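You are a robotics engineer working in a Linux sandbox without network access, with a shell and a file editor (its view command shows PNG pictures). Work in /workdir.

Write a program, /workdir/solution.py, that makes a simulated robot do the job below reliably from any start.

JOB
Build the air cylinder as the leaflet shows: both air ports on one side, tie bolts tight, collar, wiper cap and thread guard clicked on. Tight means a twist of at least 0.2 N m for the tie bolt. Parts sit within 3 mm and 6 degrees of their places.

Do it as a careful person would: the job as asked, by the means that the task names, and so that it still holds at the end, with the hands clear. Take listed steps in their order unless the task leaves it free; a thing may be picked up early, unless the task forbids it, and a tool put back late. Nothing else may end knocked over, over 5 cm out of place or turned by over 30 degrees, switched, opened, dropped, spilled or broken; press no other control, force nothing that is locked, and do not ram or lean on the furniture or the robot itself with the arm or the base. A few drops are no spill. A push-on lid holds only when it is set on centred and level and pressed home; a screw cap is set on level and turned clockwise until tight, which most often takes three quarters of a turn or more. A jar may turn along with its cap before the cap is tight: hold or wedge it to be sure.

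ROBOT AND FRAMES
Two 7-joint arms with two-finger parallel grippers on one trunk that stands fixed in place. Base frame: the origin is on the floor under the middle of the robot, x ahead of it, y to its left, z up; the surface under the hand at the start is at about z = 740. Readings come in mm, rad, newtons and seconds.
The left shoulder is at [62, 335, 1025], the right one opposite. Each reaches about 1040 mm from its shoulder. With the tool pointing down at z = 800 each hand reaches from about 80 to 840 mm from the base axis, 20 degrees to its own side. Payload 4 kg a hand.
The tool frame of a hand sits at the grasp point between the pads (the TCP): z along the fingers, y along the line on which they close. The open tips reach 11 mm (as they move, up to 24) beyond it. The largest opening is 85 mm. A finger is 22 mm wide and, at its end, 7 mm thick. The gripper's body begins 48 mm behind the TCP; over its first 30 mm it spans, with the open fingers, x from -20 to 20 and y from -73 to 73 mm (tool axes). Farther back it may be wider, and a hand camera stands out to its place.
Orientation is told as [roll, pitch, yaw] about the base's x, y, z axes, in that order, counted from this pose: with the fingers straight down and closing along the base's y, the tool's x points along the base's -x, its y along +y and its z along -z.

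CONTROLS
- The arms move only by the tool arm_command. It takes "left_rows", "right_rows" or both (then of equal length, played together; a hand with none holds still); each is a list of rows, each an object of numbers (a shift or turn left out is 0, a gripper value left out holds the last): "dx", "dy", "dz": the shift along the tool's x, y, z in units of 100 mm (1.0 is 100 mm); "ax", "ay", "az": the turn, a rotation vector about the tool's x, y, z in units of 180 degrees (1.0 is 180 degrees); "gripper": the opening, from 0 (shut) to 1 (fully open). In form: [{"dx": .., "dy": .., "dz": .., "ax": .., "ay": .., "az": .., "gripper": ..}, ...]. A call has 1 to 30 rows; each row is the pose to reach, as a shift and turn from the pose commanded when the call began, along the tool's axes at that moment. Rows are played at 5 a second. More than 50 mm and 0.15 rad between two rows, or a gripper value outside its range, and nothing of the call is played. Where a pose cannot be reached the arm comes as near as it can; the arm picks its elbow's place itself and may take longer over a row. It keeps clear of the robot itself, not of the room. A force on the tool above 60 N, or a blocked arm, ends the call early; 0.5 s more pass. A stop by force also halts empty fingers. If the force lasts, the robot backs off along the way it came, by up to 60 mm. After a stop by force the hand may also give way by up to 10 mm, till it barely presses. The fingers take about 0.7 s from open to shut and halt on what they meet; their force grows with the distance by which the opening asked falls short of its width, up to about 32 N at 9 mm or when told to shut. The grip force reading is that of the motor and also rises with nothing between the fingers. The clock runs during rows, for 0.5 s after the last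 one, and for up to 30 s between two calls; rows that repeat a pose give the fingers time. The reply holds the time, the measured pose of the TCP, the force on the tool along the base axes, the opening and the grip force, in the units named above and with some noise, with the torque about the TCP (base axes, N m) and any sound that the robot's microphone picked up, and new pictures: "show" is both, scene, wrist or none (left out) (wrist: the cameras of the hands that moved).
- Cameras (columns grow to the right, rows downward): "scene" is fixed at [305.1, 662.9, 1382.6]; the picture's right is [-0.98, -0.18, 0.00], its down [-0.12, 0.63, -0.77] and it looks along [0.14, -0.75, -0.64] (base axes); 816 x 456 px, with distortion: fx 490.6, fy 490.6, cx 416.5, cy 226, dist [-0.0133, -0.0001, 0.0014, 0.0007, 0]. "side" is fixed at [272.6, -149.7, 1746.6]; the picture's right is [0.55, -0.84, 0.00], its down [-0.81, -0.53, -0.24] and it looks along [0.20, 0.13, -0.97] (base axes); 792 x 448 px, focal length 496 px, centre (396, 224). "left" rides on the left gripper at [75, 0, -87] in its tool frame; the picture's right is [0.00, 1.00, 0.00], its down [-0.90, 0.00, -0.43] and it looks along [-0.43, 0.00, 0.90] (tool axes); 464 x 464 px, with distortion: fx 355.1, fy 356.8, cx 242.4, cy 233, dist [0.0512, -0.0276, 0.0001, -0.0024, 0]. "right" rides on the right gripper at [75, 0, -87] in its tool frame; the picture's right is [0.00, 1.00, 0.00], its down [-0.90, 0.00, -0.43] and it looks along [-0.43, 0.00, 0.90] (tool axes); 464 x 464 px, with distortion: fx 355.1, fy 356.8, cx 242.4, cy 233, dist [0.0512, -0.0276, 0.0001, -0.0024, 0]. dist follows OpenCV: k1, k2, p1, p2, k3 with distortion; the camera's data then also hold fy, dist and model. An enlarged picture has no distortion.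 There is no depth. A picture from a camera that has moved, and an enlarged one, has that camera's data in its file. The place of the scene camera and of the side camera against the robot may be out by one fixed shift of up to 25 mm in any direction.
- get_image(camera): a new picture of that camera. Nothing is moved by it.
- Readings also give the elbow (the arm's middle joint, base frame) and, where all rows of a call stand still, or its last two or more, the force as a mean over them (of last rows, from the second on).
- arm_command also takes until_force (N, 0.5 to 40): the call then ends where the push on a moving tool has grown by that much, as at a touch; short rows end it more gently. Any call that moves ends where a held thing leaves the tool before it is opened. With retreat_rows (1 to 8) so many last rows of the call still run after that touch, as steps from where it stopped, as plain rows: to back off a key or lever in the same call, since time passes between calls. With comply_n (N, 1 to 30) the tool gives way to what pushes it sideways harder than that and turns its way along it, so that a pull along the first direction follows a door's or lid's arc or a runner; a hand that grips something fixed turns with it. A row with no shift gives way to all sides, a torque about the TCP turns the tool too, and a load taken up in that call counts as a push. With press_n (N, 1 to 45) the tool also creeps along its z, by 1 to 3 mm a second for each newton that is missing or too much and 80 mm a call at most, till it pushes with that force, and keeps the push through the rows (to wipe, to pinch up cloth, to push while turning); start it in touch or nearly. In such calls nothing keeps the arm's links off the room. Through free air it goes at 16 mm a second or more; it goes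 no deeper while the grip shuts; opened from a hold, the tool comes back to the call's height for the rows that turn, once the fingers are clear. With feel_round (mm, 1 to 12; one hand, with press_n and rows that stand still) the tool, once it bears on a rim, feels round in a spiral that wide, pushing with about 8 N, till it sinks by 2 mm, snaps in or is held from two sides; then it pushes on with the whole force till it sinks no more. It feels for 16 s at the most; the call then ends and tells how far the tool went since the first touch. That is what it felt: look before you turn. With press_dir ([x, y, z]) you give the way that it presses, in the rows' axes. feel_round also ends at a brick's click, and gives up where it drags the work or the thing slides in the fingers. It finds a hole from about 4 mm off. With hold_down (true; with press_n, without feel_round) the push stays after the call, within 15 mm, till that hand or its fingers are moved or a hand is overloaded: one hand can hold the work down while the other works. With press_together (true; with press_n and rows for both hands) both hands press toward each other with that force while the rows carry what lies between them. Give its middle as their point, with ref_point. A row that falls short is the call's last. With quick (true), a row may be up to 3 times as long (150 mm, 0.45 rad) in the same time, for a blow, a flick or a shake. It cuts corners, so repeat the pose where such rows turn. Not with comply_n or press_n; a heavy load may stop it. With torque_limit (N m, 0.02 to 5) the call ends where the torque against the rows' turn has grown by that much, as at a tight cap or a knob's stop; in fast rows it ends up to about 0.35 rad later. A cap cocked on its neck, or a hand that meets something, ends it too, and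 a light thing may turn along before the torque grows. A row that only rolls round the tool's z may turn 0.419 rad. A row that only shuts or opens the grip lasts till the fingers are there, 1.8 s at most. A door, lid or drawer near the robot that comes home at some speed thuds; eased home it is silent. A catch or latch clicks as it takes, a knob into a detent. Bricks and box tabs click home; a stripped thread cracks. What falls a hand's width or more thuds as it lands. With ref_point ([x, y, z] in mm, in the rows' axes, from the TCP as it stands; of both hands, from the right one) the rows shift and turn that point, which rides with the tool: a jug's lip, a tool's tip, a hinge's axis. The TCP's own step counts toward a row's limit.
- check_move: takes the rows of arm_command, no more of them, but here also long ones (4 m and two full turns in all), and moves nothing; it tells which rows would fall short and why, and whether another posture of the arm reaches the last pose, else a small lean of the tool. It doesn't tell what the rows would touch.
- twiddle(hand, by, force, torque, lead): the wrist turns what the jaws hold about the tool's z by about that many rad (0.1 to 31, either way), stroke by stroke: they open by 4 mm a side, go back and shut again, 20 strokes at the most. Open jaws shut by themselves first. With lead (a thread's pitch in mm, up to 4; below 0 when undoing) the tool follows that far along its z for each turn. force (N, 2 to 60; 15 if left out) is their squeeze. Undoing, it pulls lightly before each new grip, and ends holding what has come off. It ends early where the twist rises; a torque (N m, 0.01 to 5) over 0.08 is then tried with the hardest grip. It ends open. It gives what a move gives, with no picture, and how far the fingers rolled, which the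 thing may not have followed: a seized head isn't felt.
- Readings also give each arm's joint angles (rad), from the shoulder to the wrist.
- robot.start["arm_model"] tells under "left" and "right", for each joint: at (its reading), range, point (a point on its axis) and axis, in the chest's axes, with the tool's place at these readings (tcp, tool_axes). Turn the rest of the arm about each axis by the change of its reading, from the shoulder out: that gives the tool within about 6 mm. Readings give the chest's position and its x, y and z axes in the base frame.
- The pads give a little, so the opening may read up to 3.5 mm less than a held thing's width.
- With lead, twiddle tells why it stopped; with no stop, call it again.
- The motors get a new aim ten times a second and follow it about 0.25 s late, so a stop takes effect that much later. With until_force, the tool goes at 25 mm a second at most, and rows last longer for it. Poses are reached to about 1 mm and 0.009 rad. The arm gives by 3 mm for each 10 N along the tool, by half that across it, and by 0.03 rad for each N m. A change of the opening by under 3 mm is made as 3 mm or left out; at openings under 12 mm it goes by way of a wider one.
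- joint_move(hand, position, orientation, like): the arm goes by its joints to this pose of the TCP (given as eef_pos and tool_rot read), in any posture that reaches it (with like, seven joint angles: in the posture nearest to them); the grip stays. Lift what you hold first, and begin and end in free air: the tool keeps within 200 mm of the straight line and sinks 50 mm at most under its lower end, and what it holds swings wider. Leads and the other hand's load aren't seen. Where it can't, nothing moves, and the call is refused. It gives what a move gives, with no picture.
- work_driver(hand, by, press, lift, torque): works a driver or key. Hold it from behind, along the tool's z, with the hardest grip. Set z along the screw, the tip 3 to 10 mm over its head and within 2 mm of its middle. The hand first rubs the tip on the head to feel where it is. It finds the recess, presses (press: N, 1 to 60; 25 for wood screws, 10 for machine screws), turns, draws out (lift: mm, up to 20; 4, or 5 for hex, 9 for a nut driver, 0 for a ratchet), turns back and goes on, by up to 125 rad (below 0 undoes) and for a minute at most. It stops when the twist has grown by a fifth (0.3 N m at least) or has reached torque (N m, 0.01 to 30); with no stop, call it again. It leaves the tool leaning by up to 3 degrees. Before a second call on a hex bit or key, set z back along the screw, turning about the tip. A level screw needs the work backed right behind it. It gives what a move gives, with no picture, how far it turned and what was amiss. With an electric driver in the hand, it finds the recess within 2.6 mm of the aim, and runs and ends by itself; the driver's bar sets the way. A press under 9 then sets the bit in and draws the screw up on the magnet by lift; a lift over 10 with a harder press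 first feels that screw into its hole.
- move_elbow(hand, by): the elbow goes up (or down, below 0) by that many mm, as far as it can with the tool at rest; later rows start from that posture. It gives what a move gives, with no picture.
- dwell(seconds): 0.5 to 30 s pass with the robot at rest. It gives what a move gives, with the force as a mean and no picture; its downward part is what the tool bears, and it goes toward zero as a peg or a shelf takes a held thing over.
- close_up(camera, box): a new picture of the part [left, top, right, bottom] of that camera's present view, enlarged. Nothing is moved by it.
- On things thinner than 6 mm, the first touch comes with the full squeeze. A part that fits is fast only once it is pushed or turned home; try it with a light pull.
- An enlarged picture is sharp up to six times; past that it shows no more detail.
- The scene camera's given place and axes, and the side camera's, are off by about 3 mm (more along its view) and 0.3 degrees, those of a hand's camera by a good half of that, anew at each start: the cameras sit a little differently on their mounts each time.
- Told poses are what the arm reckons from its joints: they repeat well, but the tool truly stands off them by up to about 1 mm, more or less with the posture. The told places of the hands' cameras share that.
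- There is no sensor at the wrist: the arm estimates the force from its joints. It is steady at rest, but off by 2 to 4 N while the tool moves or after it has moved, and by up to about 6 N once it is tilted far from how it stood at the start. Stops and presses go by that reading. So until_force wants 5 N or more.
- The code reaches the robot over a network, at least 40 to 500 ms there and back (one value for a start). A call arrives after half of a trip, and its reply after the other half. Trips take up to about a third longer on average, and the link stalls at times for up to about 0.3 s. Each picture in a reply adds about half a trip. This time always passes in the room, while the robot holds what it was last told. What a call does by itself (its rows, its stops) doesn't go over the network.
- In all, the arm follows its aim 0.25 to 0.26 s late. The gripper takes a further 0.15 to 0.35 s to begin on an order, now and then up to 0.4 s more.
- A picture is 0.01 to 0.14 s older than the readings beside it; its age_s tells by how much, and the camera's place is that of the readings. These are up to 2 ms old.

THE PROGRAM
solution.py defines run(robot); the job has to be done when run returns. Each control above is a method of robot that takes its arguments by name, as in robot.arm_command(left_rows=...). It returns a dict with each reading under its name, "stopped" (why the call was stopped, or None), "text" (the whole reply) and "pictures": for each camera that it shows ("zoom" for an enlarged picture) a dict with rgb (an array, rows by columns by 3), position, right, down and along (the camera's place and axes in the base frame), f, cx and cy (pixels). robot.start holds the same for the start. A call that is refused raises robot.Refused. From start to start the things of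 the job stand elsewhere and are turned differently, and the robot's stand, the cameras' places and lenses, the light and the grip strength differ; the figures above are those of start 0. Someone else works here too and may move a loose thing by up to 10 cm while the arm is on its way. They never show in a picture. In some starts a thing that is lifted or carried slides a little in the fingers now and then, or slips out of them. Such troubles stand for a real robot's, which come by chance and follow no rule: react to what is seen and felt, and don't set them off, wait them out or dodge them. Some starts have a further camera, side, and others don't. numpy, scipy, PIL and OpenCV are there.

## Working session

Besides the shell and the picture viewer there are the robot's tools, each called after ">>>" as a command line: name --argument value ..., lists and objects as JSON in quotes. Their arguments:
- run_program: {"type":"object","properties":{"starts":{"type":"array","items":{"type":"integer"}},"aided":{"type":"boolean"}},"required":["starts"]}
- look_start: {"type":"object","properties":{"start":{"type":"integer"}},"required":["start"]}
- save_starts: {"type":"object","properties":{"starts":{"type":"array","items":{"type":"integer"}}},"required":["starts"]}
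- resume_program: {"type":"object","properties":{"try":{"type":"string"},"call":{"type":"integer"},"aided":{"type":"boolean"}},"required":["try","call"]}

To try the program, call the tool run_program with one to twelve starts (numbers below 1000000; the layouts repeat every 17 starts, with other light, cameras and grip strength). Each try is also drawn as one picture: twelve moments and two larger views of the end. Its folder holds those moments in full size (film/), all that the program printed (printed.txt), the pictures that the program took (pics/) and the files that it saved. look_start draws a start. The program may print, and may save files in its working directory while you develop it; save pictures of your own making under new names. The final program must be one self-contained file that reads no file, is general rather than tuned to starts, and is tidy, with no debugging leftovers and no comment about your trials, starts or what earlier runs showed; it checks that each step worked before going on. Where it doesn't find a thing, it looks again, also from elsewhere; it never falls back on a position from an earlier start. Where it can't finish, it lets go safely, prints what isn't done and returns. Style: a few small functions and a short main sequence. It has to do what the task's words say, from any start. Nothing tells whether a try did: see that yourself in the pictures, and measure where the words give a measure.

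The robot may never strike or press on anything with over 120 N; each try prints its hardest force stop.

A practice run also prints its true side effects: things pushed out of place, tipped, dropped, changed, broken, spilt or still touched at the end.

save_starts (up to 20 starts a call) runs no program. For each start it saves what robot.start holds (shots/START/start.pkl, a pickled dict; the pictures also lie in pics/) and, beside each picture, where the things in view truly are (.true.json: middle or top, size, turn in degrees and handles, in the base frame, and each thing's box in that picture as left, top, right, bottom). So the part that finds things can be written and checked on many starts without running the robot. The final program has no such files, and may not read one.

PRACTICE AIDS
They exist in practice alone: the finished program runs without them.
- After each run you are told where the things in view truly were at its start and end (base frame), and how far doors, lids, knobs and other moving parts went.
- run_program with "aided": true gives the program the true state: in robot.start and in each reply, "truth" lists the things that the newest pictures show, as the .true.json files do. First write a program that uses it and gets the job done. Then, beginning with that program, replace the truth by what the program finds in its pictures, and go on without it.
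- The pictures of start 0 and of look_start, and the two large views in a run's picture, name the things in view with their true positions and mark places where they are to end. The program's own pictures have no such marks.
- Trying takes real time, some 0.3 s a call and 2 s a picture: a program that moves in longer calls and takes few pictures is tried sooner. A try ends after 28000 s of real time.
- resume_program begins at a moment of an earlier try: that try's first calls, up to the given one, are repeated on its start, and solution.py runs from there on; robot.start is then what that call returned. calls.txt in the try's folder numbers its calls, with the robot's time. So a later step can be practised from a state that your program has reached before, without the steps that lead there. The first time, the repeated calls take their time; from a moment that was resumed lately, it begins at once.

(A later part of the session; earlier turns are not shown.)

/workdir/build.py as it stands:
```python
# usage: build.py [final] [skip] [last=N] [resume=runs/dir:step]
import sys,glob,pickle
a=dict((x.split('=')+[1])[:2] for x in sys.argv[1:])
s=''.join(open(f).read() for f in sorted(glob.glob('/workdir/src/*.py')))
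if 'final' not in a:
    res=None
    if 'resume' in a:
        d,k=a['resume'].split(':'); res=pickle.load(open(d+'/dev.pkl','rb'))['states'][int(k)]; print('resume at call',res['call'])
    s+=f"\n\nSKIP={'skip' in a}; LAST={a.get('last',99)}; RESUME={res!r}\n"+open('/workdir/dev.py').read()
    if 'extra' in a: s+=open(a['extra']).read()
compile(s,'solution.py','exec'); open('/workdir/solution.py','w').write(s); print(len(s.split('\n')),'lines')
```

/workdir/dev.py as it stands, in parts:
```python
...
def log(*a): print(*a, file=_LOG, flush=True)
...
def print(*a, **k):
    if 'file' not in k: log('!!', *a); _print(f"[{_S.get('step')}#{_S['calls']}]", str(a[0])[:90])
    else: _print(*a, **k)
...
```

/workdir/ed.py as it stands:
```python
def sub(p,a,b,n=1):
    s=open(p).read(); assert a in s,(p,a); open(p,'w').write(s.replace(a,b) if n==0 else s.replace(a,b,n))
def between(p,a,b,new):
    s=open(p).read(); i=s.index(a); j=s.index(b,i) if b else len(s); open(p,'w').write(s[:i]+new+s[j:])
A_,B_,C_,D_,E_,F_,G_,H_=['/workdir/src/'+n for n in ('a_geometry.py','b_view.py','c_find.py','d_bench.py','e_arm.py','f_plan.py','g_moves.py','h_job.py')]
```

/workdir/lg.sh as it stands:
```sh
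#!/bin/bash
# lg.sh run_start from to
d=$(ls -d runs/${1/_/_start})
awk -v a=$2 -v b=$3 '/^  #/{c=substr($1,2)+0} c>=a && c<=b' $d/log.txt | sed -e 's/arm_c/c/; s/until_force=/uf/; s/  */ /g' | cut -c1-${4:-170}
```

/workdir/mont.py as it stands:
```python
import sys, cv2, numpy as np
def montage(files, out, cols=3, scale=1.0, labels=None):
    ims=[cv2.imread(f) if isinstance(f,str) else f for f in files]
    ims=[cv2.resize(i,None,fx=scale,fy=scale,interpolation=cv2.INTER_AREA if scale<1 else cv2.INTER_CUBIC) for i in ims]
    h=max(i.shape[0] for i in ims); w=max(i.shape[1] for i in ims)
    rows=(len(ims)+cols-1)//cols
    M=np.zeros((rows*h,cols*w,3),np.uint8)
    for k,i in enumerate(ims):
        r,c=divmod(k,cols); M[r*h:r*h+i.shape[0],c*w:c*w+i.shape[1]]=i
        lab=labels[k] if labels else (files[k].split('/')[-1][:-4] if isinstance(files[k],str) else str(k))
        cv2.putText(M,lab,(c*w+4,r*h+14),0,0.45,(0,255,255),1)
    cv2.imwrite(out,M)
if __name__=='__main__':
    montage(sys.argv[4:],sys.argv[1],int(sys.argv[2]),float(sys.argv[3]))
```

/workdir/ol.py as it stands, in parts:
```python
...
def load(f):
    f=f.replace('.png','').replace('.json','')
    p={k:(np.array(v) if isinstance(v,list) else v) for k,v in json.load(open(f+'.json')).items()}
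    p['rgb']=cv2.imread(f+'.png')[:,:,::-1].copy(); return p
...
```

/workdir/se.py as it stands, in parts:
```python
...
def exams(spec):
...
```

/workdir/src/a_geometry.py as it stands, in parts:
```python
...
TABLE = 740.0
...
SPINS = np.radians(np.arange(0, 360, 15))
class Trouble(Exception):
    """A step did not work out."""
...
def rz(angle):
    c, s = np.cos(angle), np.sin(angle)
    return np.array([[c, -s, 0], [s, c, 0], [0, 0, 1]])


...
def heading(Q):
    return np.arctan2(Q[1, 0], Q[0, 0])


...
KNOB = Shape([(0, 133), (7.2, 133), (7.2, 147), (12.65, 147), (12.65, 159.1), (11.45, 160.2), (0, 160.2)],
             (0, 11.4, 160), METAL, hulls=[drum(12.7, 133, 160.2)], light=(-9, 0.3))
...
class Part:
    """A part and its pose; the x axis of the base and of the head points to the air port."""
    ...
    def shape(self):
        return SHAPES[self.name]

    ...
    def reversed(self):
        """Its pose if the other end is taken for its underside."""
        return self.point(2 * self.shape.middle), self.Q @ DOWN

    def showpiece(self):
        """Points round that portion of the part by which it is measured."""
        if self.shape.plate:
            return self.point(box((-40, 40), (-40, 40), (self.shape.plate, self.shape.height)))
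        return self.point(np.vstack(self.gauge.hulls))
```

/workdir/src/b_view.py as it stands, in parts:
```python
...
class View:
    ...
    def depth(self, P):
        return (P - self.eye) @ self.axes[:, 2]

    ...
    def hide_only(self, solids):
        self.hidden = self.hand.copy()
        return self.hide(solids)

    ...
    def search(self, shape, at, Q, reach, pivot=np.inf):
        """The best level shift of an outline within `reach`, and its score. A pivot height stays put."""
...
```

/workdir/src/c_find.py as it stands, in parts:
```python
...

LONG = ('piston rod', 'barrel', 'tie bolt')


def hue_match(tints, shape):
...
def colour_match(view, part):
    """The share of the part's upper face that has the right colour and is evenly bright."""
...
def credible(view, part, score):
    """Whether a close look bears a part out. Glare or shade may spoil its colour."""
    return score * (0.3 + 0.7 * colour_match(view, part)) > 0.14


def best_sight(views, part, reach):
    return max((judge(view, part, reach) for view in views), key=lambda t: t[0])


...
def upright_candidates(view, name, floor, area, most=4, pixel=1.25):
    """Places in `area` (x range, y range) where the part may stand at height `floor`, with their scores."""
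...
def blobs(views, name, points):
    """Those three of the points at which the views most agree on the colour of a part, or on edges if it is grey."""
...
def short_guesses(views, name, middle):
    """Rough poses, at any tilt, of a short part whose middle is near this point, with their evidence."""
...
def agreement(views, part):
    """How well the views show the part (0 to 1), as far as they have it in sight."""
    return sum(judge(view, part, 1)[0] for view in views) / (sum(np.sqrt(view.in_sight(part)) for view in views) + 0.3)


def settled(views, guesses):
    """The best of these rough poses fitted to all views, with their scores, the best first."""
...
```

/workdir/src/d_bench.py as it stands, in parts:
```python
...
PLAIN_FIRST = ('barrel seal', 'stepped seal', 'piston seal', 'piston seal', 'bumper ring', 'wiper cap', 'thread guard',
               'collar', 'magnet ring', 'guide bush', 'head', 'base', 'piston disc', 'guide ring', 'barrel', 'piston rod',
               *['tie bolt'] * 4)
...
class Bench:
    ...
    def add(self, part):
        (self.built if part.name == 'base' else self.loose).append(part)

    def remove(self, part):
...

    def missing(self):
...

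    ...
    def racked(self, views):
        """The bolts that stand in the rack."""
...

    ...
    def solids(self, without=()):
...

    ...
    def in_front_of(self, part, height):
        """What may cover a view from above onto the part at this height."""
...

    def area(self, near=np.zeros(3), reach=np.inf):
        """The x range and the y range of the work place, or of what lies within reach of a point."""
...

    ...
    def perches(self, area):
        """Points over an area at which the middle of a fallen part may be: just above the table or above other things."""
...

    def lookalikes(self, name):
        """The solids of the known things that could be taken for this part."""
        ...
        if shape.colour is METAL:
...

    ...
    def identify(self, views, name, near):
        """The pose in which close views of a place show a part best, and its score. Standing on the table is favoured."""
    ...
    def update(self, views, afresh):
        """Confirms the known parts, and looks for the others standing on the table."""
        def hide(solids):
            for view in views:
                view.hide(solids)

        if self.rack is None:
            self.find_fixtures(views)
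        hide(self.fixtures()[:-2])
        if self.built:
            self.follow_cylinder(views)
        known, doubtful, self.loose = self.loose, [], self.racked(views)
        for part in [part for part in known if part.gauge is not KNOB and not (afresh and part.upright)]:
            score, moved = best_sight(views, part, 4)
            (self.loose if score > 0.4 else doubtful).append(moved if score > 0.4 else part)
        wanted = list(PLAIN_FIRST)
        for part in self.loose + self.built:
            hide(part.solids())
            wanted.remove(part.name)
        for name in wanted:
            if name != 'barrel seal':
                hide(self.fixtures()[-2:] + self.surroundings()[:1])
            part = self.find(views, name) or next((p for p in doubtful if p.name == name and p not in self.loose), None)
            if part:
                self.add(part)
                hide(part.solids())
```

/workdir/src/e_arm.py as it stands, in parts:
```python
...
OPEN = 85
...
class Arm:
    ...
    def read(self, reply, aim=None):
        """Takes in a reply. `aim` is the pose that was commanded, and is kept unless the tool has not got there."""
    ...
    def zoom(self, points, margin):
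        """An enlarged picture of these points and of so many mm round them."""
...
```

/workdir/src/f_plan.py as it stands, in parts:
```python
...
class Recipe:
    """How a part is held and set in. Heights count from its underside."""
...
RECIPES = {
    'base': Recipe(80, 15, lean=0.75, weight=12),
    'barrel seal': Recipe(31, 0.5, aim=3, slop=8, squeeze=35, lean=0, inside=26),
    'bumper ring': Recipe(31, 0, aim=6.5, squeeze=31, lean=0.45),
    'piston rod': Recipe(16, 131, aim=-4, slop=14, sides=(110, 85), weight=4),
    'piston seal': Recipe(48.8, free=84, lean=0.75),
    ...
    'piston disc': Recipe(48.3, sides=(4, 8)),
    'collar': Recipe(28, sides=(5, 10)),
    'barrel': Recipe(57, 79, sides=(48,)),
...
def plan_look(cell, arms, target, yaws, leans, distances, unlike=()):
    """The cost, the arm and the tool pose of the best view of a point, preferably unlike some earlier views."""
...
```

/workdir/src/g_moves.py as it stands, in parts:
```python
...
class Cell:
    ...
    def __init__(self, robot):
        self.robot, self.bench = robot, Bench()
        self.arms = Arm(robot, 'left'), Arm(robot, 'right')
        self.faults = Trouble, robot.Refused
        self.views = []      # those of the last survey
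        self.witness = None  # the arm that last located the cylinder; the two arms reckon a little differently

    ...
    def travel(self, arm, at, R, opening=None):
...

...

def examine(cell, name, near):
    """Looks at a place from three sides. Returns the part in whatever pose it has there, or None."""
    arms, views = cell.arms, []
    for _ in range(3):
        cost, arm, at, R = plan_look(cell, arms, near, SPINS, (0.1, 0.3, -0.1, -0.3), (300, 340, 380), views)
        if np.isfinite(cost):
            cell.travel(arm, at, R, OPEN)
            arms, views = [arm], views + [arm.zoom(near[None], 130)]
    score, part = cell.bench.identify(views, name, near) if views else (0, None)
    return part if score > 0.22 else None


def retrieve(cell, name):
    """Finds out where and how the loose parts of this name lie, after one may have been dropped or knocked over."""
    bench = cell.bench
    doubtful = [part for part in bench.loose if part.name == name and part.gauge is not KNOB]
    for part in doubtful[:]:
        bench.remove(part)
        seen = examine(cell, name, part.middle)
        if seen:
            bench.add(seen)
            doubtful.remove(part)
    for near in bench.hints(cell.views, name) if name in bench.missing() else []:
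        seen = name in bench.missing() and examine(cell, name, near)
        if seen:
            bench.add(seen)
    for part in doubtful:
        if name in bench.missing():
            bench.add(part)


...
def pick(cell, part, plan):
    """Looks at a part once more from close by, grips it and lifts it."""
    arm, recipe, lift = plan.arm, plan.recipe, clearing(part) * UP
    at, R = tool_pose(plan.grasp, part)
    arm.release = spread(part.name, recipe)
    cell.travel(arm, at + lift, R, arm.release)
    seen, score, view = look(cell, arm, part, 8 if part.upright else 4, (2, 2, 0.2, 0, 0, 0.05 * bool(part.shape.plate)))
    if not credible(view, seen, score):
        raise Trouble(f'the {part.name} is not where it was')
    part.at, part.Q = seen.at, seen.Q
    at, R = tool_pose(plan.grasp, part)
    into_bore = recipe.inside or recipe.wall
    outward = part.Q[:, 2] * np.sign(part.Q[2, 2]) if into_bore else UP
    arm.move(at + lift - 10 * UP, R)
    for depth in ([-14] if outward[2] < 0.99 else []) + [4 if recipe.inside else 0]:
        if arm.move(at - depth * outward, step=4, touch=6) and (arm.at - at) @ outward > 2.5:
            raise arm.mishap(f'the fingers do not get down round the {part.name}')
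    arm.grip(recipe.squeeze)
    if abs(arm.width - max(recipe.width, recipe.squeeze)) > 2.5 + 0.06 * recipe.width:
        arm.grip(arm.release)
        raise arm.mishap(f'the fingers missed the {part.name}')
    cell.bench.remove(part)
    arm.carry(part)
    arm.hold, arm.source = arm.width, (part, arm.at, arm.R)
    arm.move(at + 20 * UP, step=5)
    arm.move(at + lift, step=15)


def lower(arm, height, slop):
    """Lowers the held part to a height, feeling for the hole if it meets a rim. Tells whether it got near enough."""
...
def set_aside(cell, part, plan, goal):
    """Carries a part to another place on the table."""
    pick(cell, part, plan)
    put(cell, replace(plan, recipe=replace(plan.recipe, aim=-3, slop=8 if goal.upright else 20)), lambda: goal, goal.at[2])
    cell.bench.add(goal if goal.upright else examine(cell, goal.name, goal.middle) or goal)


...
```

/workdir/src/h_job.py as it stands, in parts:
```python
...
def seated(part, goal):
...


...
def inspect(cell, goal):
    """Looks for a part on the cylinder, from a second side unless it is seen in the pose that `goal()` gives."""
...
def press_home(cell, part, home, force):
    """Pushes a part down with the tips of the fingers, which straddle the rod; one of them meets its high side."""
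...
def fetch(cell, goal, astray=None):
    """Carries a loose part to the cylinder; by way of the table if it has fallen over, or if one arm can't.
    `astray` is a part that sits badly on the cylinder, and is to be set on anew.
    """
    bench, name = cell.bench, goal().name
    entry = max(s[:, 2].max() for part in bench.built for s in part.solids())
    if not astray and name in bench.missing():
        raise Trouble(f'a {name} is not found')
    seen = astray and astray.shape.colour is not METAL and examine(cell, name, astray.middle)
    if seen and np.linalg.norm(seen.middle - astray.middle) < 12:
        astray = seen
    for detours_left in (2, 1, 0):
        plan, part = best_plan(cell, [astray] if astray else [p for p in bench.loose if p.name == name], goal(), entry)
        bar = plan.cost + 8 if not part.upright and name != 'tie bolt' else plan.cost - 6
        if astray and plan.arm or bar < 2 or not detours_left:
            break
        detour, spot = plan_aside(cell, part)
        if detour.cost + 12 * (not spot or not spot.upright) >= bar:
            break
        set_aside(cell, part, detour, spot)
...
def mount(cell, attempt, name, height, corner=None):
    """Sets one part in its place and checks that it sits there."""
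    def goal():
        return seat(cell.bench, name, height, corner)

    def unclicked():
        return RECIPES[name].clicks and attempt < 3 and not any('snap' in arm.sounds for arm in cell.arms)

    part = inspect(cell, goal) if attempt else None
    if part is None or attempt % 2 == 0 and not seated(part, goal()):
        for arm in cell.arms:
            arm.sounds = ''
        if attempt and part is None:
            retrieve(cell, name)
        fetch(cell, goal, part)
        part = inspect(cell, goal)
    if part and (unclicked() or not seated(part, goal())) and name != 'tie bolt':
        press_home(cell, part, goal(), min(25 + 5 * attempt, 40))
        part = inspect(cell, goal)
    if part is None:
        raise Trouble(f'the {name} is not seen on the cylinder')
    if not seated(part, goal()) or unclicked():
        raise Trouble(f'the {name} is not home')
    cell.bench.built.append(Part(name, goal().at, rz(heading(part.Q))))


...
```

```bash
cd /workdir; python3 - <<'E'
import pickle,glob
D=pickle.load(open('runs/049_start113/dev.pkl','rb'))['replies']
for k,(n,r) in D.items():
    if r.get('heard') or 'hear' in r.get('text','').lower(): print(k,n,r.get('heard'))
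print(D[429][1].keys()); print(D[423][1]['text'])
for d in sorted(glob.glob('runs/049*')):
    D=pickle.load(open(d+'/dev.pkl','rb'))['replies']
    print(d,[(k,n[:5],r.get('heard')) for k,(n,r) in D.items() if r.get('heard')])
E
./lg.sh 049_114 308 322 150;  ./lg.sh 040_92 505 521 150
```

```text
332 joint_move thud
604 joint_move thud, thud
dict_keys(['stopped', 'text', '3.75 times; it has an f, cx and cy of its own', 'pictures'])
t: 1068.8
left_eef_pos: [469.0, 72.4, 895.7]
left_tool_rot: [-0.004, -0.072, 3.105]
left_force: [-0.2, 0.0, 1.6]
left_mean force: [-0.5, 0.06, 1.5]
left_ft_torque: [-0.02, -0.19, 0.06]
left_width: 42.0
left_grip_force: 0.1
left_joint angles: [0.538, 0.599, -0.003, 1.534, -0.035, 1.072, -0.485]
left_elbow: [266.9, 212.9, 1372.1]
right_eef_pos: [240.1, -329.7, 1120.0]
right_tool_rot: [-0.002, -0.004, 3.14]
right_force: [0.4, 0.1, 0.1]
right_mean force: [0.46, 0.03, 0.11]
right_ft_torque: [-0.15, 0.03, -0.01]
right_width: 84.8
right_grip_force: 0.1
right_joint angles: [0.012, -0.321, 0.012, 1.876, 0.003, 1.592, -0.002]
right_elbow: [-73.0, -337.0, 1424.0]
left joints allow a turn about the tool's z of: [4.363, -3.491]
chest position: [-0.1, 0.0, 1024.8]
chest axes: [[1.0, 0.0, 0.0], [0.0, 1.0, 0.0], [0.0, 0.0, 1.0]]
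runs/049_start107 [(309, 'joint', 'thud'), (405, 'arm_c', 'snap'), (750, 'joint', 'thud'), (841, 'arm_c', 'snap'), (865, 'arm_c', 'snap')]
runs/049_start109 [(355, 'arm_c', 'snap'), (780, 'arm_c', 'snap'), (809, 'arm_c', 'snap')]
runs/049_start110 [(314, 'arm_c', 'snap'), (710, 'arm_c', 'snap'), (734, 'arm_c', 'snap')]
runs/049_start111 [(341, 'arm_c', 'snap'), (715, 'arm_c', 'snap'), (744, 'arm_c', 'snap')]
runs/049_start112 [(339, 'arm_c', 'snap'), (784, 'arm_c', 'snap'), (814, 'arm_c', 'snap')]
runs/049_start113 [(332, 'joint', 'thud'), (604, 'joint', 'thud, thud')]
runs/049_start114 [(321, 'arm_c', 'snap'), (699, 'arm_c', 'snap'), (723, 'arm_c', 'snap')]
runs/049_start115 [(256, 'joint', 'thud'), (396, 'arm_c', 'snap'), (773, 'arm_c', 'snap'), (808, 'arm_c', 'snap')]
runs/049_start116 [(308, 'arm_c', 'snap'), (668, 'joint', 'thud'), (790, 'arm_c', 'snap'), (808, 'joint', 'thud')]
runs/049_start117 [(385, 'arm_c', 'snap'), (856, 'arm_c', 'snap'), (880, 'arm_c', 'snap')]
runs/049_start118 [(436, 'arm_c', 'snap'), (833, 'arm_c', 'snap'), (860, 'arm_c', 'snap')]
runs/049_start119 [(349, 'arm_c', 'snap'), (729, 'arm_c', 'snap'), (759, 'arm_c', 'snap')]
 #308 c r t756.3 n26 uf6 p[502.0, -128.1, 895.9] F[1.3, -1.2, 0.2] w28.2
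 #309 c r t758.2 n4 p[502.0, -128.0, 896.0] F[1.2, -1.2, 0.5] w41.6
 #310 c r t759.8 n5 p[501.8, -128.2, 921.3] F[-0.8, -0.3, -0.3] w41.6
>> inspect 
 #311 c r t761.1 n3 p[501.9, -128.4, 971.1] F[1.3, -0.9, 0.4] w41.6
 #312 joint r t762.9 n0 p[489.9, -172.2, 973.6] F[0.9, -1.1, 0.5] w41.6
 #313 c r t764.6 n2 uf12 p[490.4, -172.1, 951.8] F[1.1, -1.4, 0.7] w84.8
 #314 close_up right
 fit base [ 502.05 -128.61 739.98] moved [-0.11 0.06 -0.02] rot [-0. 0. 58.] score 0.85 col 0.78 vis 0.37
 #315 close_up right
 fit collar [ 501.87 -128.62 840.2 ] moved [ 0.22 0.7 -0.8 ] rot [-0.2 0. 58.2] score 0.68 col 0.83 vis 0.60
<< inspect (array([-0.18, -0. , 2.2 ]), array([-0.2, 0. , 0.2]))
 judged 0.42 dz 3.0 col 0.83 vis 0.61
>> press_home 
 #316 c r t766.5 n2 p[490.9, -172.2, 973.6] F[1.1, -1.4, -1.1] w84.8
 #317 joint r t769.4 n0 p[502.3, -136.0, 975.3] F[1.1, -2.4, -0.5] w84.8
 #318 c r t773.3 n3 uf12 p[502.1, -135.8, 897.2] F[1.1, -2.7, 0.1] w30.4
 #319 c r t775.1 n4 p[502.1, -135.7, 897.3] F[1.1, -2.7, 0.1] w19.5
 #320 c r t777.8 n10 uf6 p[502.5, -135.7, 876.1] F[1.3, -2.4, 2.2] w19.5 STOP stopped in row 10 (right hand): the force on the tool changed by as mu
 #321 c r t780.2 n9 press_n=25 p[502.7, -135.3, 874.4] F[-1.7, -3.2, 24.7] w19.8 HEARD snap
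 #322 c r t781.5 n3 p[502.3, -135.6, 876.6] F[2.0, -1.5, -0.2] w19.5
 #505 c r t1301.0 n2 p[548.5, -60.1, 972.1] F[0.6, 1.2, -1.4] w27.2
 #506 c r t1306.8 n26 uf6 p[548.2, -60.3, 896.2] F[2.0, 0.7, -0.7] w27.2
 #507 c r t1308.9 n4 p[548.4, -60.3, 896.3] F[0.7, 0.0, -0.9] w42.5
 #508 c r t1310.5 n5 p[548.2, -60.2, 921.7] F[0.5, 0.3, -2.0] w42.5
>> inspect 
 #509 c r t1312.0 n3 p[548.5, -60.4, 971.6] F[-0.1, 1.3, 0.2] w42.5
 #510 joint r t1314.5 n0 p[535.8, -101.6, 973.2] F[1.6, 0.2, -2.3] w42.5
 #511 c r t1316.2 n2 uf12 p[535.9, -102.1, 951.9] F[1.2, -0.2, -0.9] w85.1
 #512 close_up right
 fit base [546.81 -58.92 740.09] moved [-0.39 -0.07 0.09] rot [ 0. 0. 79.9] score 0.83 col 0.58 vis 0.38
 #513 close_up right
 fit collar [547.47 -58.52 838.89] moved [ 0.16 0.5 -0.61] rot [ 0.2 -0.2 79.5] score 0.71 col 0.79 vis 0.63
<< inspect (array([0.66, 0.4 , 0.89]), array([ 0.2, -0.2, -0.4]))
 judged 0.43 dz 1.5 col 0.79 vis 0.63
>> press_home 
 #514 c r t1318.1 n2 p[535.7, -102.1, 973.6] F[1.8, -0.2, -1.5] w85.1
 #515 c r t1319.4 n3 p[535.8, -102.2, 1013.3] F[0.7, -1.5, -1.4] w85.1
 #516 joint r t1323.5 n0 p[539.7, -56.1, 1015.0] F[-0.5, -1.3, -2.3] w85.1
 #517 c r t1329.2 n4 uf12 p[539.3, -57.0, 895.6] F[-0.1, -0.8, 0.9] w30.1
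 #518 c r t1331.0 n4 p[539.4, -57.1, 895.7] F[-0.1, -0.8, 0.8] w19.3
 #519 c r t1333.5 n9 uf6 p[540.0, -56.6, 874.6] F[0.5, -1.8, 4.7] w19.3
 #520 c r t1336.0 n9 press_n=30 p[540.6, -56.3, 874.0] F[-5.5, -4.3, 30.8] w20.0 HEARD snap
 #521 c r t1337.2 n3 p[540.5, -56.6, 874.5] F[-0.3, -1.1, 4.6] w19.6
```

```bash
cd /workdir; cat ol.py; cat > t28.py <<'E'
import sys,se,numpy as np
np.set_printoptions(precision=2,suppress=True)
g=se.g; globals().update({k:v for k,v in g.items() if not k.startswith('__')})
for spec in sys.argv[1:]:
  for r,e,views,b in se.exams(spec):
    name,near=e['name'],e['near']
    views=[v.hide_only(b.lookalikes(name)) for v in views]; area=b.area(near,90)
    middle=blobs(views,name,b.perches(area))[0]
    G=short_guesses([v.hide_only(b.in_front_of(None,middle[2]+6)) for v in views],name,middle)
    print(r,e['call'],name,middle,[round(v.focal[0]/v.depth(middle),1) for v in views])
    for s,p in settled(views,G)[:8]: print('  ',round(s,2),p.middle,p.Q[:,2],[round(v.search(p.shape,p.at,p.Q,0)[1],2) for v in views],[round(colour_match(v,p),2) for v in views])
    for v in views:
        for _,p in upright_candidates(v,name,TABLE,area,1): print('  up',round(agreement(views,p),2),p.middle,[round(v.search(p.shape,p.at,p.Q,1)[1],2) for v in views])
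E
python3 t28.py 049_116:852
```

```text
# offline helpers
import json,glob,os,time,numpy as np,cv2
from mont import montage
from lay import truth
np.set_printoptions(precision=2,suppress=True,linewidth=200)
def src(*names):
    g={}
    exec(compile(''.join(open(f).read() for f in sorted(glob.glob('src/*.py')) if not names or os.path.basename(f)[0] in names),'all','exec'),g); return g
def load(f):
    f=f.replace('.png','').replace('.json','')
    p={k:(np.array(v) if isinstance(v,list) else v) for k,v in json.load(open(f+'.json')).items()}
    p['rgb']=cv2.imread(f+'.png')[:,:,::-1].copy(); return p
def surveys():
    for d in sorted(glob.glob('runs/025_*')+glob.glob('runs/026_*')):
        s=int(d.split('start')[1]); yield s,[load(f) for f in sorted(glob.glob(d+'/pics/*.png')) if '/000_' not in f]
NAMES={'cylinder base':'base','cylinder barrel':'barrel','cylinder head':'head'}
def true_parts(s):
    out=[]
    for t in truth(s%17):
        n=NAMES.get(t['name'],t['name']); c=np.array([*t['centre'][:2],t['foot_top_z'][0]],float); a=np.radians(t['yaw'])
        if n in('base','head'):
            out.append((n,c,a,t))
        else: out.append((n,c,a,t))
    return out
def draw(v,items,s=1.5):
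    im=cv2.resize(v.told['rgb'][:,:,::-1],None,fx=s,fy=s,interpolation=cv2.INTER_CUBIC)
    for S,c,Q,col in items:
        P,uv,n=v.outline(S,np.array(c,float),Q)
        for u in uv: cv2.circle(im,tuple(np.round(((u+0.5)*s-0.5)*8).astype(int)),7,col,-1,cv2.LINE_AA,3)
    return im
def all_surveys():
    seen=set()
    for d in sorted(glob.glob('runs/0[2-9]*')+glob.glob('runs/[1-9]*')):
        s=int(d.split('start')[1])
        if s<17 or s in seen or int(d[5:8])<25: continue
        fs=sorted([f for f in glob.glob(d+'/pics/*.png') if '/000_' not in f],key=lambda f:int(f.split('/')[-1].split('_')[0]))[:6]
        if len(fs)==6 and not any('zoom' in f or 'scene' in f for f in fs): seen.add(s); yield s,fs
049_116 852 thread guard [658.47 -82.71 748.  ] [np.float64(1.8), np.float64(1.8), np.float64(1.8)]
   0.5 [660.79 -82.02 749.62] [ 0.99  0.14 -0.01] [np.float64(0.62), np.float64(0.53), np.float64(0.57)] [np.float64(0.93), np.float64(0.99), np.float64(0.97)]
   0.5 [660.79 -82.   749.61] [ 0.99  0.14 -0.01] [np.float64(0.61), np.float64(0.53), np.float64(0.57)] [np.float64(0.93), np.float64(0.98), np.float64(0.96)]
   0.47 [660.52 -82.07 749.4 ] [-0.99 -0.16 -0.02] [np.float64(0.65), np.float64(0.51), np.float64(0.53)] [np.float64(0.75), np.float64(0.99), np.float64(0.97)]
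   0.47 [660.57 -82.05 749.37] [-0.99 -0.16 -0.03] [np.float64(0.65), np.float64(0.49), np.float64(0.53)] [np.float64(0.75), np.float64(0.98), np.float64(0.97)]
   0.46 [660.51 -82.08 749.41] [-0.99 -0.16 -0.02] [np.float64(0.66), np.float64(0.49), np.float64(0.51)] [np.float64(0.73), np.float64(0.98), np.float64(0.97)]
   0.45 [660.7  -81.56 748.51] [-0.01 -0.    1.  ] [np.float64(0.55), np.float64(0.46), np.float64(0.44)] [np.float64(0.92), np.float64(0.95), np.float64(0.98)]
   0.45 [660.62 -81.67 748.5 ] [0.   0.03 1.  ] [np.float64(0.53), np.float64(0.48), np.float64(0.43)] [np.float64(0.93), np.float64(0.95), np.float64(0.98)]
   0.45 [660.66 -81.61 748.41] [-0.    0.04  1.  ] [np.float64(0.53), np.float64(0.48), np.float64(0.41)] [np.float64(0.93), np.float64(0.95), np.float64(0.98)]
  up 0.43 [661.64 -81.66 748.85] [np.float64(0.58), np.float64(0.49), np.float64(0.44)]
  up 0.44 [660.39 -80.02 748.85] [np.float64(0.55), np.float64(0.51), np.float64(0.45)]
  up 0.45 [660.39 -81.66 748.85] [np.float64(0.57), np.float64(0.5), np.float64(0.47)]
```

```bash
cd /workdir; cat > t29.py <<'E'
import glob,re,collections,numpy as np
S=collections.defaultdict(list)
for f in sorted(glob.glob('runs/03[5-9]*/log.txt')+glob.glob('runs/0[4-9]*/log.txt')):
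    L=open(f).read().split('\n')
    for i,l in enumerate(L):
        m=re.match(r'>> pick (.*?) \[',l)
        if m:
            for k in L[i+1:i+25]:
                n=re.search(r'fit '+m.group(1)+r' .*rot \[(.*?)\] score (\S+) col (\S+)',k)
                if n:
                    a=[float(x) for x in n.group(1).split()]
                    S[m.group(1),abs(a[0])+abs(a[1])<5].append((float(n.group(2)),float(n.group(3)),f[5:-8].replace('start','')));break
for k,v in sorted(S.items()):
    v.sort(); v=[x for x in v if x[0]*(0.3+0.7*x[1])>0.14]
    if v: print(k,len(v),'median',np.median([x[0] for x in v]),[(a,c) for a,b,c in v[:4]])
E
python3 t29.py
```

```text
('barrel', False) 1 median 0.55 [(0.55, '040_89')]
('barrel', True) 64 median 0.74 [(0.64, '038_76'), (0.65, '040_87'), (0.65, '046_87'), (0.65, '047_102')]
('barrel seal', False) 6 median 0.47 [(0.37, '043_85'), (0.43, '043_87'), (0.46, '043_85'), (0.48, '043_87')]
('barrel seal', True) 67 median 0.66 [(0.58, '041_87'), (0.58, '041_88'), (0.58, '041_85'), (0.59, '039_83')]
('base', True) 20 median 0.715 [(0.65, '037_61'), (0.65, '039_78'), (0.65, '038_75'), (0.66, '037_58')]
('bumper ring', True) 110 median 0.72 [(0.61, '048_35'), (0.63, '048_35'), (0.63, '048_35'), (0.63, '049_113')]
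('collar', False) 1 median 0.48 [(0.48, '049_113')]
('collar', True) 59 median 0.7 [(0.55, '037_53'), (0.57, '036_43'), (0.57, '039_81'), (0.57, '039_83')]
('guide bush', False) 3 median 0.58 [(0.52, '040_87'), (0.58, '040_87'), (0.59, '040_90')]
('guide bush', True) 51 median 0.7 [(0.55, '047_100'), (0.6, '037_63'), (0.6, '039_78'), (0.6, '049_111')]
('guide ring', True) 56 median 0.73 [(0.68, '047_100'), (0.68, '035_39'), (0.69, '047_104'), (0.69, '040_90')]
('head', False) 3 median 0.49 [(0.35, '041_85'), (0.49, '041_88'), (0.81, '040_85')]
('head', True) 52 median 0.75 [(0.65, '047_100'), (0.65, '049_111'), (0.66, '041_88'), (0.66, '041_87')]
('magnet ring', False) 1 median 0.7 [(0.7, '040_90')]
('magnet ring', True) 56 median 0.56 [(0.47, '049_113'), (0.48, '049_107'), (0.48, '037_53'), (0.5, '036_45')]
('piston disc', True) 61 median 0.77 [(0.66, '047_104'), (0.67, '040_86'), (0.67, '040_86'), (0.7, '040_85')]
('piston rod', False) 13 median 0.5 [(0.16, '035_40'), (0.16, '035_40'), (0.2, '035_40'), (0.24, '035_40')]
('piston rod', True) 66 median 0.68 [(0.53, '039_80'), (0.54, '047_104'), (0.55, '037_58'), (0.56, '046_87')]
('piston seal', False) 1 median 0.3 [(0.3, '037_66')]
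('piston seal', True) 118 median 0.58 [(0.48, '037_53'), (0.5, '039_81'), (0.5, '035_38'), (0.5, '035_38')]
('stepped seal', False) 15 median 0.56 [(0.32, '043_88'), (0.33, '044_88'), (0.36, '044_92'), (0.46, '044_87')]
('stepped seal', True) 94 median 0.64 [(0.26, '043_85'), (0.43, '043_85'), (0.45, '046_87'), (0.45, '046_88')]
('thread guard', False) 3 median 0.22 [(0.2, '036_45'), (0.22, '036_45'), (0.23, '036_45')]
('thread guard', True) 60 median 0.59 [(0.18, '037_59'), (0.2, '037_59'), (0.22, '037_59'), (0.23, '037_59')]
('tie bolt', False) 17 median 0.54 [(0.15, '035_38'), (0.17, '035_38'), (0.17, '035_38'), (0.37, '035_41')]
('tie bolt', True) 202 median 0.49 [(0.17, '035_39'), (0.28, '035_38'), (0.33, '036_43'), (0.34, '035_38')]
('wiper cap', False) 3 median 0.47 [(0.43, '041_88'), (0.47, '049_116'), (0.48, '041_87')]
('wiper cap', True) 57 median 0.63 [(0.53, '039_81'), (0.54, '041_88'), (0.56, '039_82'), (0.56, '037_61')]
```

```bash
cd /workdir; cat x4.py; grep -h '^!! Trouble' runs/03[5-9]*/log.txt runs/04[0-9]*/log.txt | sed 's/the \(barrel seal\|bumper ring\|piston rod\|piston seal\|guide ring\|magnet ring\|piston disc\|collar\|barrel\|stepped seal\|head\|tie bolt\|guide bush\|wiper cap\|thread guard\)/X/' | sort | uniq -c | sort -rn | cut -c1-120; grep -c 'no arm' runs/0[34]*/log.txt | grep -v ':0'
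```

```text
# experiment: drop some parts on their way
_jump = Arm.jump
def _jump2(self, at, R, joints, splits=2):
    if 'drops' not in _S:
        _S['rng'] = np.random.default_rng(int(abs(self.robot.start['left_eef_pos'] @ np.array([1e3, 1e2, 10]))))
        pool = [1, 2, 3, 4, 5, 6, 7, 8, 9, 10, 11, 12, 13, 15, 18, 19, 20]
        _S['drops'] = set(_S['rng'].choice(pool, NDROP, replace=False).tolist()); log('DROPS', sorted(_S['drops']))
    if self.load and _S['step'] in _S['drops'] and splits == 2:
        _S['drops'].remove(_S['step']); k = float(np.clip(_S['rng'].uniform(-0.2, 1.3), 0, 1))
        j = self.joints + k * (joints - self.joints); p, Q = (x[0] for x in self.poses(j[None]))
        if k == 1: _jump(self, at, R, joints)
        elif k > 0: _jump(self, p, Q, j)
        load, recipe = self.load, RECIPES[self.load.name]; log('!! DROP', load.name, f'k {k:.2f}', self.held().at); _print('DROP', load.name, round(k, 2), self.held().at.round())
        self.load = None; self.play([self.aim] * 4, self.release - 3 * bool(recipe.inside)); self.play([self.aim] * 4, recipe.squeeze); self.load = load
    return _jump(self, at, R, joints, splits)
Arm.jump = _jump2
NDROP = 5
     53 !! Trouble: X slipped out of the fingers
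     30 !! Trouble: no arm can bring X to the cylinder
     28 !! Trouble: X is not home
     27 !! Trouble: X is not where it was
     21 !! Trouble: X is not seen in the fingers
     20 !! Trouble: the fingers missed X
     18 !! Trouble: the fingers do not get down round X
      8 !! Trouble: it found no way there; nothing moved
      8 !! Trouble: a tie bolt is not found
      6 !! Trouble: stopped in row 3 (left hand): the arm was blocked; the commanded pose is now the measured one
      6 !! Trouble: dropped
      5 !! Trouble: X does not go in
      4 !! Trouble: X is not seen on the cylinder
      3 !! Trouble: the right hand falls short of its goal
      3 !! Trouble: the base slipped out of the fingers
      3 !! Trouble: stopped in row 14 (right hand): the arm was blocked (upper arm on something outside); the commanded 
      2 !! Trouble: stopped in row 17 (right hand): the arm was blocked (upper arm on something outside); the commanded 
      1 !! Trouble: the left hand falls short of its goal
      1 !! Trouble: the fingers do not get down round the knob
      1 !! Trouble: the cylinder does not stand where it stood
      1 !! Trouble: stopped in row 5 (left hand): the arm was blocked; the commanded pose is now the measured one
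      1 !! Trouble: stopped in row 13 (right hand): the arm was blocked (upper arm on something outside); the commanded 
      1 !! Trouble: not found: piston rod
runs/039_start74/log.txt:4
runs/040_start86/log.txt:2
runs/040_start88/log.txt:7
runs/040_start91/log.txt:7
runs/040_start92/log.txt:4
runs/049_start116/log.txt:6
```

```bash
cd /workdir; python3 - <<'E'
from ed import *
between(G_,"def examine(","def retrieve(",'''def examine(cell, name, near):
    """Looks at a place from three sides, and then more closely if the part is small.

    Returns the part in whatever pose it has there, or None.
    """
    arms, part = cell.arms, None
    for reach, distances in ((130, (300, 340, 380)), (35, (240, 280, 330, 380)))[:1 if name not in SMALL else 2]:
        views = []
        for _ in range(3):
            cost, arm, at, R = plan_look(cell, arms, near, SPINS, (0.1, 0.3, -0.1, -0.3), distances, views)
            if np.isfinite(cost):
                cell.travel(arm, at, R, OPEN)
                arms, views = [arm], views + [arm.zoom(near[None], reach)]
        score, seen = cell.bench.identify(views, name, near) if views else (0, None)
        if score < 0.22:
            break
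        part, near = seen, seen.middle
    return part


''')
sub(C_,"LONG = ('piston rod', 'barrel', 'tie bolt')\n","LONG = ('piston rod', 'barrel', 'tie bolt')\nSMALL = ('collar', 'guide bush', 'wiper cap', 'thread guard')\n")
sub(G_,"    if not credible(view, seen, score):\n        raise Trouble(f'the {part.name} is not where it was')\n    part.at",
 "    if not credible(view, seen, score) or part.name in SMALL and score < 0.33:\n        raise Trouble(f'the {part.name} is not where it was')\n    part.at")
sub(A_,'''    def showpiece(self):''','''    def like(self, expected):
        """The part with that end for its underside that is expected to be it, if its two ends look alike."""
        flipped = self.shape.reversible and self.Q[:, 2] @ expected.Q[:, 2] < -0.5
        return Part(self.name, *self.reversed()) if flipped else self

    def showpiece(self):''')
sub(G_,"    cell.bench.add(goal if goal.upright else examine(cell, goal.name, goal.middle) or goal)",
       "    cell.bench.add(goal if goal.upright else (examine(cell, goal.name, goal.middle) or goal).like(goal))")
sub(H_,"        astray = seen\n","        astray = seen.like(astray)\n")
sub(F_,"'collar': Recipe(28, sides=(5, 10)),","'collar': Recipe(28, sides=(5, 10), flips=True),")
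between(H_,"    def unclicked():","    if part is None:\n        raise",'''    def home(part):
        clicked = any('snap' in arm.sounds for arm in cell.arms)
        return seated(part, goal()) and (clicked or not RECIPES[name].clicks)

    part = inspect(cell, goal) if attempt else None
    if part is None or attempt % 2 == 0 and not home(part):
        for arm in cell.arms:
            arm.sounds = ''
        if attempt and part is None:
            retrieve(cell, name)
        if part and part.shape.reversible and seated(part, goal()):  # it does not click, so it is upside down
            part = Part(name, *part.reversed())
        fetch(cell, goal, part)
        part = inspect(cell, goal)
    if part and not home(part) and name != 'tie bolt':
        press_home(cell, part, goal(), min(25 + 5 * attempt, 40))
        part = inspect(cell, goal)
''')
sub(H_,"    if not seated(part, goal()) or unclicked():\n","    if not home(part):\n")
sub(G_,"self.faults = Trouble, robot.Refused","self.faults = Trouble, robot.Refused, ValueError  # the last one from a fit that has nothing to go by")
between(D_,"        known, doubtful, self.loose = ","        for name in wanted:",'''        wanted = sorted(PLAIN_FIRST, key=self.missing().count)  # a lost part is easily taken for one that is not
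        known, doubtful, self.loose = self.loose, [], self.racked(views)
        for part in [part for part in known if part.gauge is not KNOB and not (afresh and part.upright)]:
            score, moved = best_sight(views, part, 4)
            (self.loose if score > 0.4 else doubtful).append(moved if score > 0.4 else part)
        for part in self.built + self.loose:
            if part.name in wanted:
                wanted.remove(part.name)
                hide(part.solids())
            else:
                self.remove(part)
''')
E
sed -n '/def update/,$p' src/d_bench.py; sed -n '/^def mount/,/^def screw/p' src/h_job.py
```

```text
    def update(self, views, afresh):
        """Confirms the known parts, and looks for the others standing on the table."""
        def hide(solids):
            for view in views:
                view.hide(solids)

        if self.rack is None:
            self.find_fixtures(views)
        hide(self.fixtures()[:-2])
        if self.built:
            self.follow_cylinder(views)
        wanted = sorted(PLAIN_FIRST, key=self.missing().count)  # a lost part is easily taken for one that is not
        known, doubtful, self.loose = self.loose, [], self.racked(views)
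        for part in [part for part in known if part.gauge is not KNOB and not (afresh and part.upright)]:
            score, moved = best_sight(views, part, 4)
            (self.loose if score > 0.4 else doubtful).append(moved if score > 0.4 else part)
        for part in self.built + self.loose:
            if part.name in wanted:
                wanted.remove(part.name)
                hide(part.solids())
            else:
                self.remove(part)
        for name in wanted:
            if name != 'barrel seal':
                hide(self.fixtures()[-2:] + self.surroundings()[:1])
            part = self.find(views, name) or next((p for p in doubtful if p.name == name and p not in self.loose), None)
            if part:
                self.add(part)
                hide(part.solids())
def mount(cell, attempt, name, height, corner=None):
    """Sets one part in its place and checks that it sits there."""
    def goal():
        return seat(cell.bench, name, height, corner)

    def home(part):
        clicked = any('snap' in arm.sounds for arm in cell.arms)
        return seated(part, goal()) and (clicked or not RECIPES[name].clicks)

    part = inspect(cell, goal) if attempt else None
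    if part is None or attempt % 2 == 0 and not home(part):
        for arm in cell.arms:
            arm.sounds = ''
        if attempt and part is None:
            retrieve(cell, name)
        if part and part.shape.reversible and seated(part, goal()):  # it does not click, so it is upside down
            part = Part(name, *part.reversed())
        fetch(cell, goal, part)
        part = inspect(cell, goal)
    if part and not home(part) and name != 'tie bolt':
        press_home(cell, part, goal(), min(25 + 5 * attempt, 40))
        part = inspect(cell, goal)
    if part is None:
        raise Trouble(f'the {name} is not seen on the cylinder')
    if not home(part):
        raise Trouble(f'the {name} is not home')
    cell.bench.built.append(Part(name, goal().at, rz(heading(part.Q))))


def screw(cell, bolt, angle):
```

```bash
cd /workdir; python3 - <<'E'
from ed import *
between(H_,"    def home(part):","        if attempt and part is None:",'''    def clicked():
        return RECIPES[name].clicks and any('snap' in arm.sounds for arm in cell.arms)

    def home(part):
        return seated(part, goal()) and (clicked() or not RECIPES[name].clicks)

    part = inspect(cell, goal) if attempt else None
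    if not clicked() and (part is None or attempt % 2 == 0 and not home(part)):
''')
sub(H_,"    cell.bench.built.append(Part(name, goal().at, rz(heading(part.Q))))\n","""    cell.bench.built.append(Part(name, goal().at, rz(heading(part.Q))))
    for arm in cell.arms:
        arm.sounds = ''
""")
E
cat > x10.py <<'E'

RESUME['loose'] = [p for p in RESUME['loose'] if p[0] != 'collar']; RESUME['call'] = 487
E
python3 build.py resume=runs/049_start113:9 last=9 extra=x10.py; head -3 runs/049_start113/calls.txt; sed -n '487,489p' runs/049_start113/calls.txt | cut -c1-150
```

```text
resume at call 315
1962 lines
1 0.9 s move_elbow
2 2.2 s move_elbow
3 10.3 s joint_move
487 1206.7 s close_up
488 1209.1 s arm_command
489 1215.6 s joint_move
```

>>> resume_program --try "049_start113" --call 487

```text
start 113: the program ran to its end; ended at 1876 s after 296 calls; force stops 0; side effects: none; picture: runs/050_start113/film.png
truly, at the start (base frame, mm): cylinder base middle [461.0, 73.0, 762.0], turned -92.0 degrees; barrel seal middle [565.0, -40.0, 755.0], turned -90.0 degrees; bumper ring middle [356.0, -7.0, 744.0], turned -136.0 degrees; piston rod middle [666.0, -235.0, 828.0], turned -177.0 degrees; piston seal middle [320.0, -105.0, 744.0], turned 89.0 degrees; guide ring middle [389.0, -197.0, 745.0], turned 57.0 degrees; magnet ring middle [420.0, 212.0, 744.0], turned -61.0 degrees; piston seal middle [299.0, -213.0, 744.0], turned -16.0 degrees; piston disc middle [307.0, 158.0, 744.0], turned -60.0 degrees; cylinder barrel middle [452.0, -94.0, 788.0], turned -150.0 degrees; stepped seal middle [572.0, 288.0, 745.0], turned -163.0 degrees; cylinder head middle [446.0, -365.0, 759.0], turned -113.0 degrees; guide bush middle [534.0, 196.0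, 753.0], turned 2.0 degrees; tie bolt middle [566.0, -111.0, 826.0], turned -90.0 degrees; tie bolt middle [566.0, -167.0, 826.0], turned -90.0 degrees; tie bolt middle [566.0, -223.0, 826.0], turned -90.0 degrees
truly, at the end (base frame, mm): cylinder base middle [462.0, 73.0, 762.0], turned -92.0 degrees; barrel seal middle [470.0, 73.0, 776.0], turned 73.0 degrees; bumper ring middle [470.0, 73.0, 784.0], turned -137.0 degrees; piston rod middle [470.0, 73.0, 852.0], turned -165.0 degrees; piston seal middle [470.0, 73.0, 825.0], turned 69.0 degrees; guide ring middle [470.0, 74.0, 808.0], turned 37.0 degrees; magnet ring middle [470.0, 73.0, 817.0], turned -66.0 degrees; piston seal middle [470.0, 74.0, 798.0], turned 174.0 degrees; piston disc middle [470.0, 73.0, 834.0], turned -19.0 degrees; cylinder barrel middle [452.0, -94.0, 788.0], turned -150.0 degrees; stepped seal middle [572.0, 288.0, 745.0], turned -163.0 degrees; cylinder head middle [446.0, -365.0, 759.0], turned -113.0 degrees; guide bush middle [534.0, 196.0, 753.0], turned 2.0 degrees; tie bolt middle [566.0, -111.0, 826.0], turned -90.0 degrees; tie bolt middle [566.0, -167.0, 826.0], turned -90.0 degrees; tie bolt middle [566.0, -223.0, 826.0], turned -90.0 degrees
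[9#487] Trouble: a collar is not found
[9#529] Trouble: the collar is not home
[9#569] Trouble: the collar is not where it was
[9#611] Trouble: the collar is not home
[9#653] Trouble: the collar is not where it was
[9#694] Trouble: the collar is not home
[9#738] Trouble: the fingers do not get down round the collar
[9#780] Trouble: the collar is not home
[9#780] Not done: mount the collar; mount the barrel; mount the stepped seal; mount the head; set 
MB 268 t 1875.9 real 315 calls 783
```

```bash
cd /workdir; ./lg.sh 050_113 529 570 170 | grep -v -E 'joint|uf12|get_image' | tail -32; ./lg.sh 050_113 728 739 170 | grep -v -E 'get_image'; python3 sf.py 050_113:569:569 050_113:653:653 050_113:734:738
```

```text
 #529 close_up right
 fit collar [470.35 72.11 838.52] moved [ 0.08 0.78 -0.98] rot [ 0. -0.1 177.5] score 0.66 col 0.41 vis 0.72
 fit collar [470.31 72.34 838.38] moved [ 0.04 -0.49 -1.72] rot [ 0.4 0.1 -89.6] score 0.66 col 0.42 vis 0.71
<< inspect (array([-0.06, 0.31, 0.38]), array([ 0.4, 0.1, 92.6]))
 judged 0.23 dz 1.5 col 0.41 vis 0.72
!! Trouble: the collar is not home
>> survey 
 #530 c r t1287.1 n2 p[470.4, 26.4, 973.7] F[1.2, 0.4, -0.2] w85.2
<< survey missing ['collar'] rack [567.5 -40.5 740. ] base [470. 72. 740.] 0.00; barrel seal [470. 72. 774.] 0.00; bumper ring [470. 72. 780.] 0.00; piston rod [470. 72. 
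>> inspect 
 #555 close_up right
 fit base [470.36 71.82 739.19] moved [-0.01 -0.2 -0.81] rot [ 0. 0. 177.8] score 0.82 col 0.47 vis 0.38
 #556 close_up right
 fit collar [470.46 72.45 837.65] moved [ 0.19 0.43 -0.35] rot [ 0.1 -0.2 177.9] score 0.69 col 0.40 vis 0.71
 fit collar [470.44 72.18 838.03] moved [-0.13 -0.44 -2.07] rot [ 0.2 -0.1 -89.6] score 0.68 col 0.41 vis 0.71
<< inspect (array([ 0.09, 0.63, -0.35]), array([ 0.1, -0.2, 0. ]))
 judged 0.23 dz 0.0 col 0.40 vis 0.71
 #557 c r t1341.7 n2 p[470.7, 26.6, 973.5] F[0.9, -0.5, 0.5] w85.2
 #560 close_up right
 #563 close_up right
 #566 close_up right
<< identify collar near [470. 72. 843.] views 3 score 0.08 (array([445.29, 86.86, 945.9 ]), array([0.03, 0.52, 0.85])) 2s
<< best_plan cost inf 0s
<< plan_aside collar cost 22.9 (array([347.5 , 25.5 , 752.14]), array([-0.87, 0. , 0.5 ]), 28) 20s
>> set_aside 
>> pick collar [470.42 72.42 848.65] right cost 22.9 lean 1.57 rise 0
 #569 close_up right
 fit collar [470.42 72.42 848.65] moved [0. 0. 0.] rot [-0.1 0.2 -2.1] score 0.00 col 0.09 vis 0.00
!! Trouble: the collar is not where it was
>> survey 
 #570 c r t1401.8 n5 p[453.1, 73.1, 1059.7] F[0.5, -1.8, 2.3] w42.4
 #728 close_up right
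 #729 joint r t1749.4 n0 p[542.9, 72.0, 1021.8] F[1.1, 1.7, 1.0] w85.2
 #730 c r t1750.4 n2 uf12 p[542.8, 72.1, 1021.6] F[1.0, 1.7, 1.1] w85.2
 #731 close_up right
<< identify collar near [471. 72. 845.] views 3 score 0.08 (array([456.42, 102.67, 933.27]), array([-0.11, 0.54, 0.83])) 2s
<< best_plan cost inf 0s
<< plan_aside collar cost 18.0 (array([335.5 , 49.5 , 752.14]), array([-0. , -0.87, 0.5 ]), 28) 18s
>> set_aside 
>> pick collar [470.7 72.04 850.1 ] left cost 18.0 lean 1.05 rise 0
 #732 joint r t1775.3 n0 p[240.1, -330.2, 1120.2] F[1.3, 1.2, 1.7] w85.2
 #733 c r t1776.3 n2 uf12 p[240.1, -330.1, 1120.0] F[1.3, 1.2, 1.6] w85.2
 #734 joint l t1780.2 n0 p[484.0, 84.8, 1003.4] F[1.3, 1.1, 0.5] w84.8
 #735 c l t1784.2 n3 uf12 p[483.7, 85.1, 925.6] F[0.5, -0.4, 0.1] w42.0
 #736 close_up left
 fit collar [470.19 74.16 849.76] moved [-0.51 2.12 -0.34] rot [ 0.4 0.1 -91. ] score 0.48 col 0.89 vis 0.62
 #737 c l t1785.4 n2 p[483.5, 87.2, 915.0] F[-2.0, -0.3, -0.2] w42.0
 #738 c l t1789.5 n17 uf6 p[483.2, 87.2, 858.3] F[0.6, 0.0, 1.9] w42.4 STOP stopped in row 17 (left hand): the force on the tool changed by as muc
!! Trouble: the fingers do not get down round the collar
>> survey 
 #739 c l t1791.2 n5 p[483.2, 87.1, 1003.9] F[-2.1, -0.6, -0.5] w42.0
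3
```

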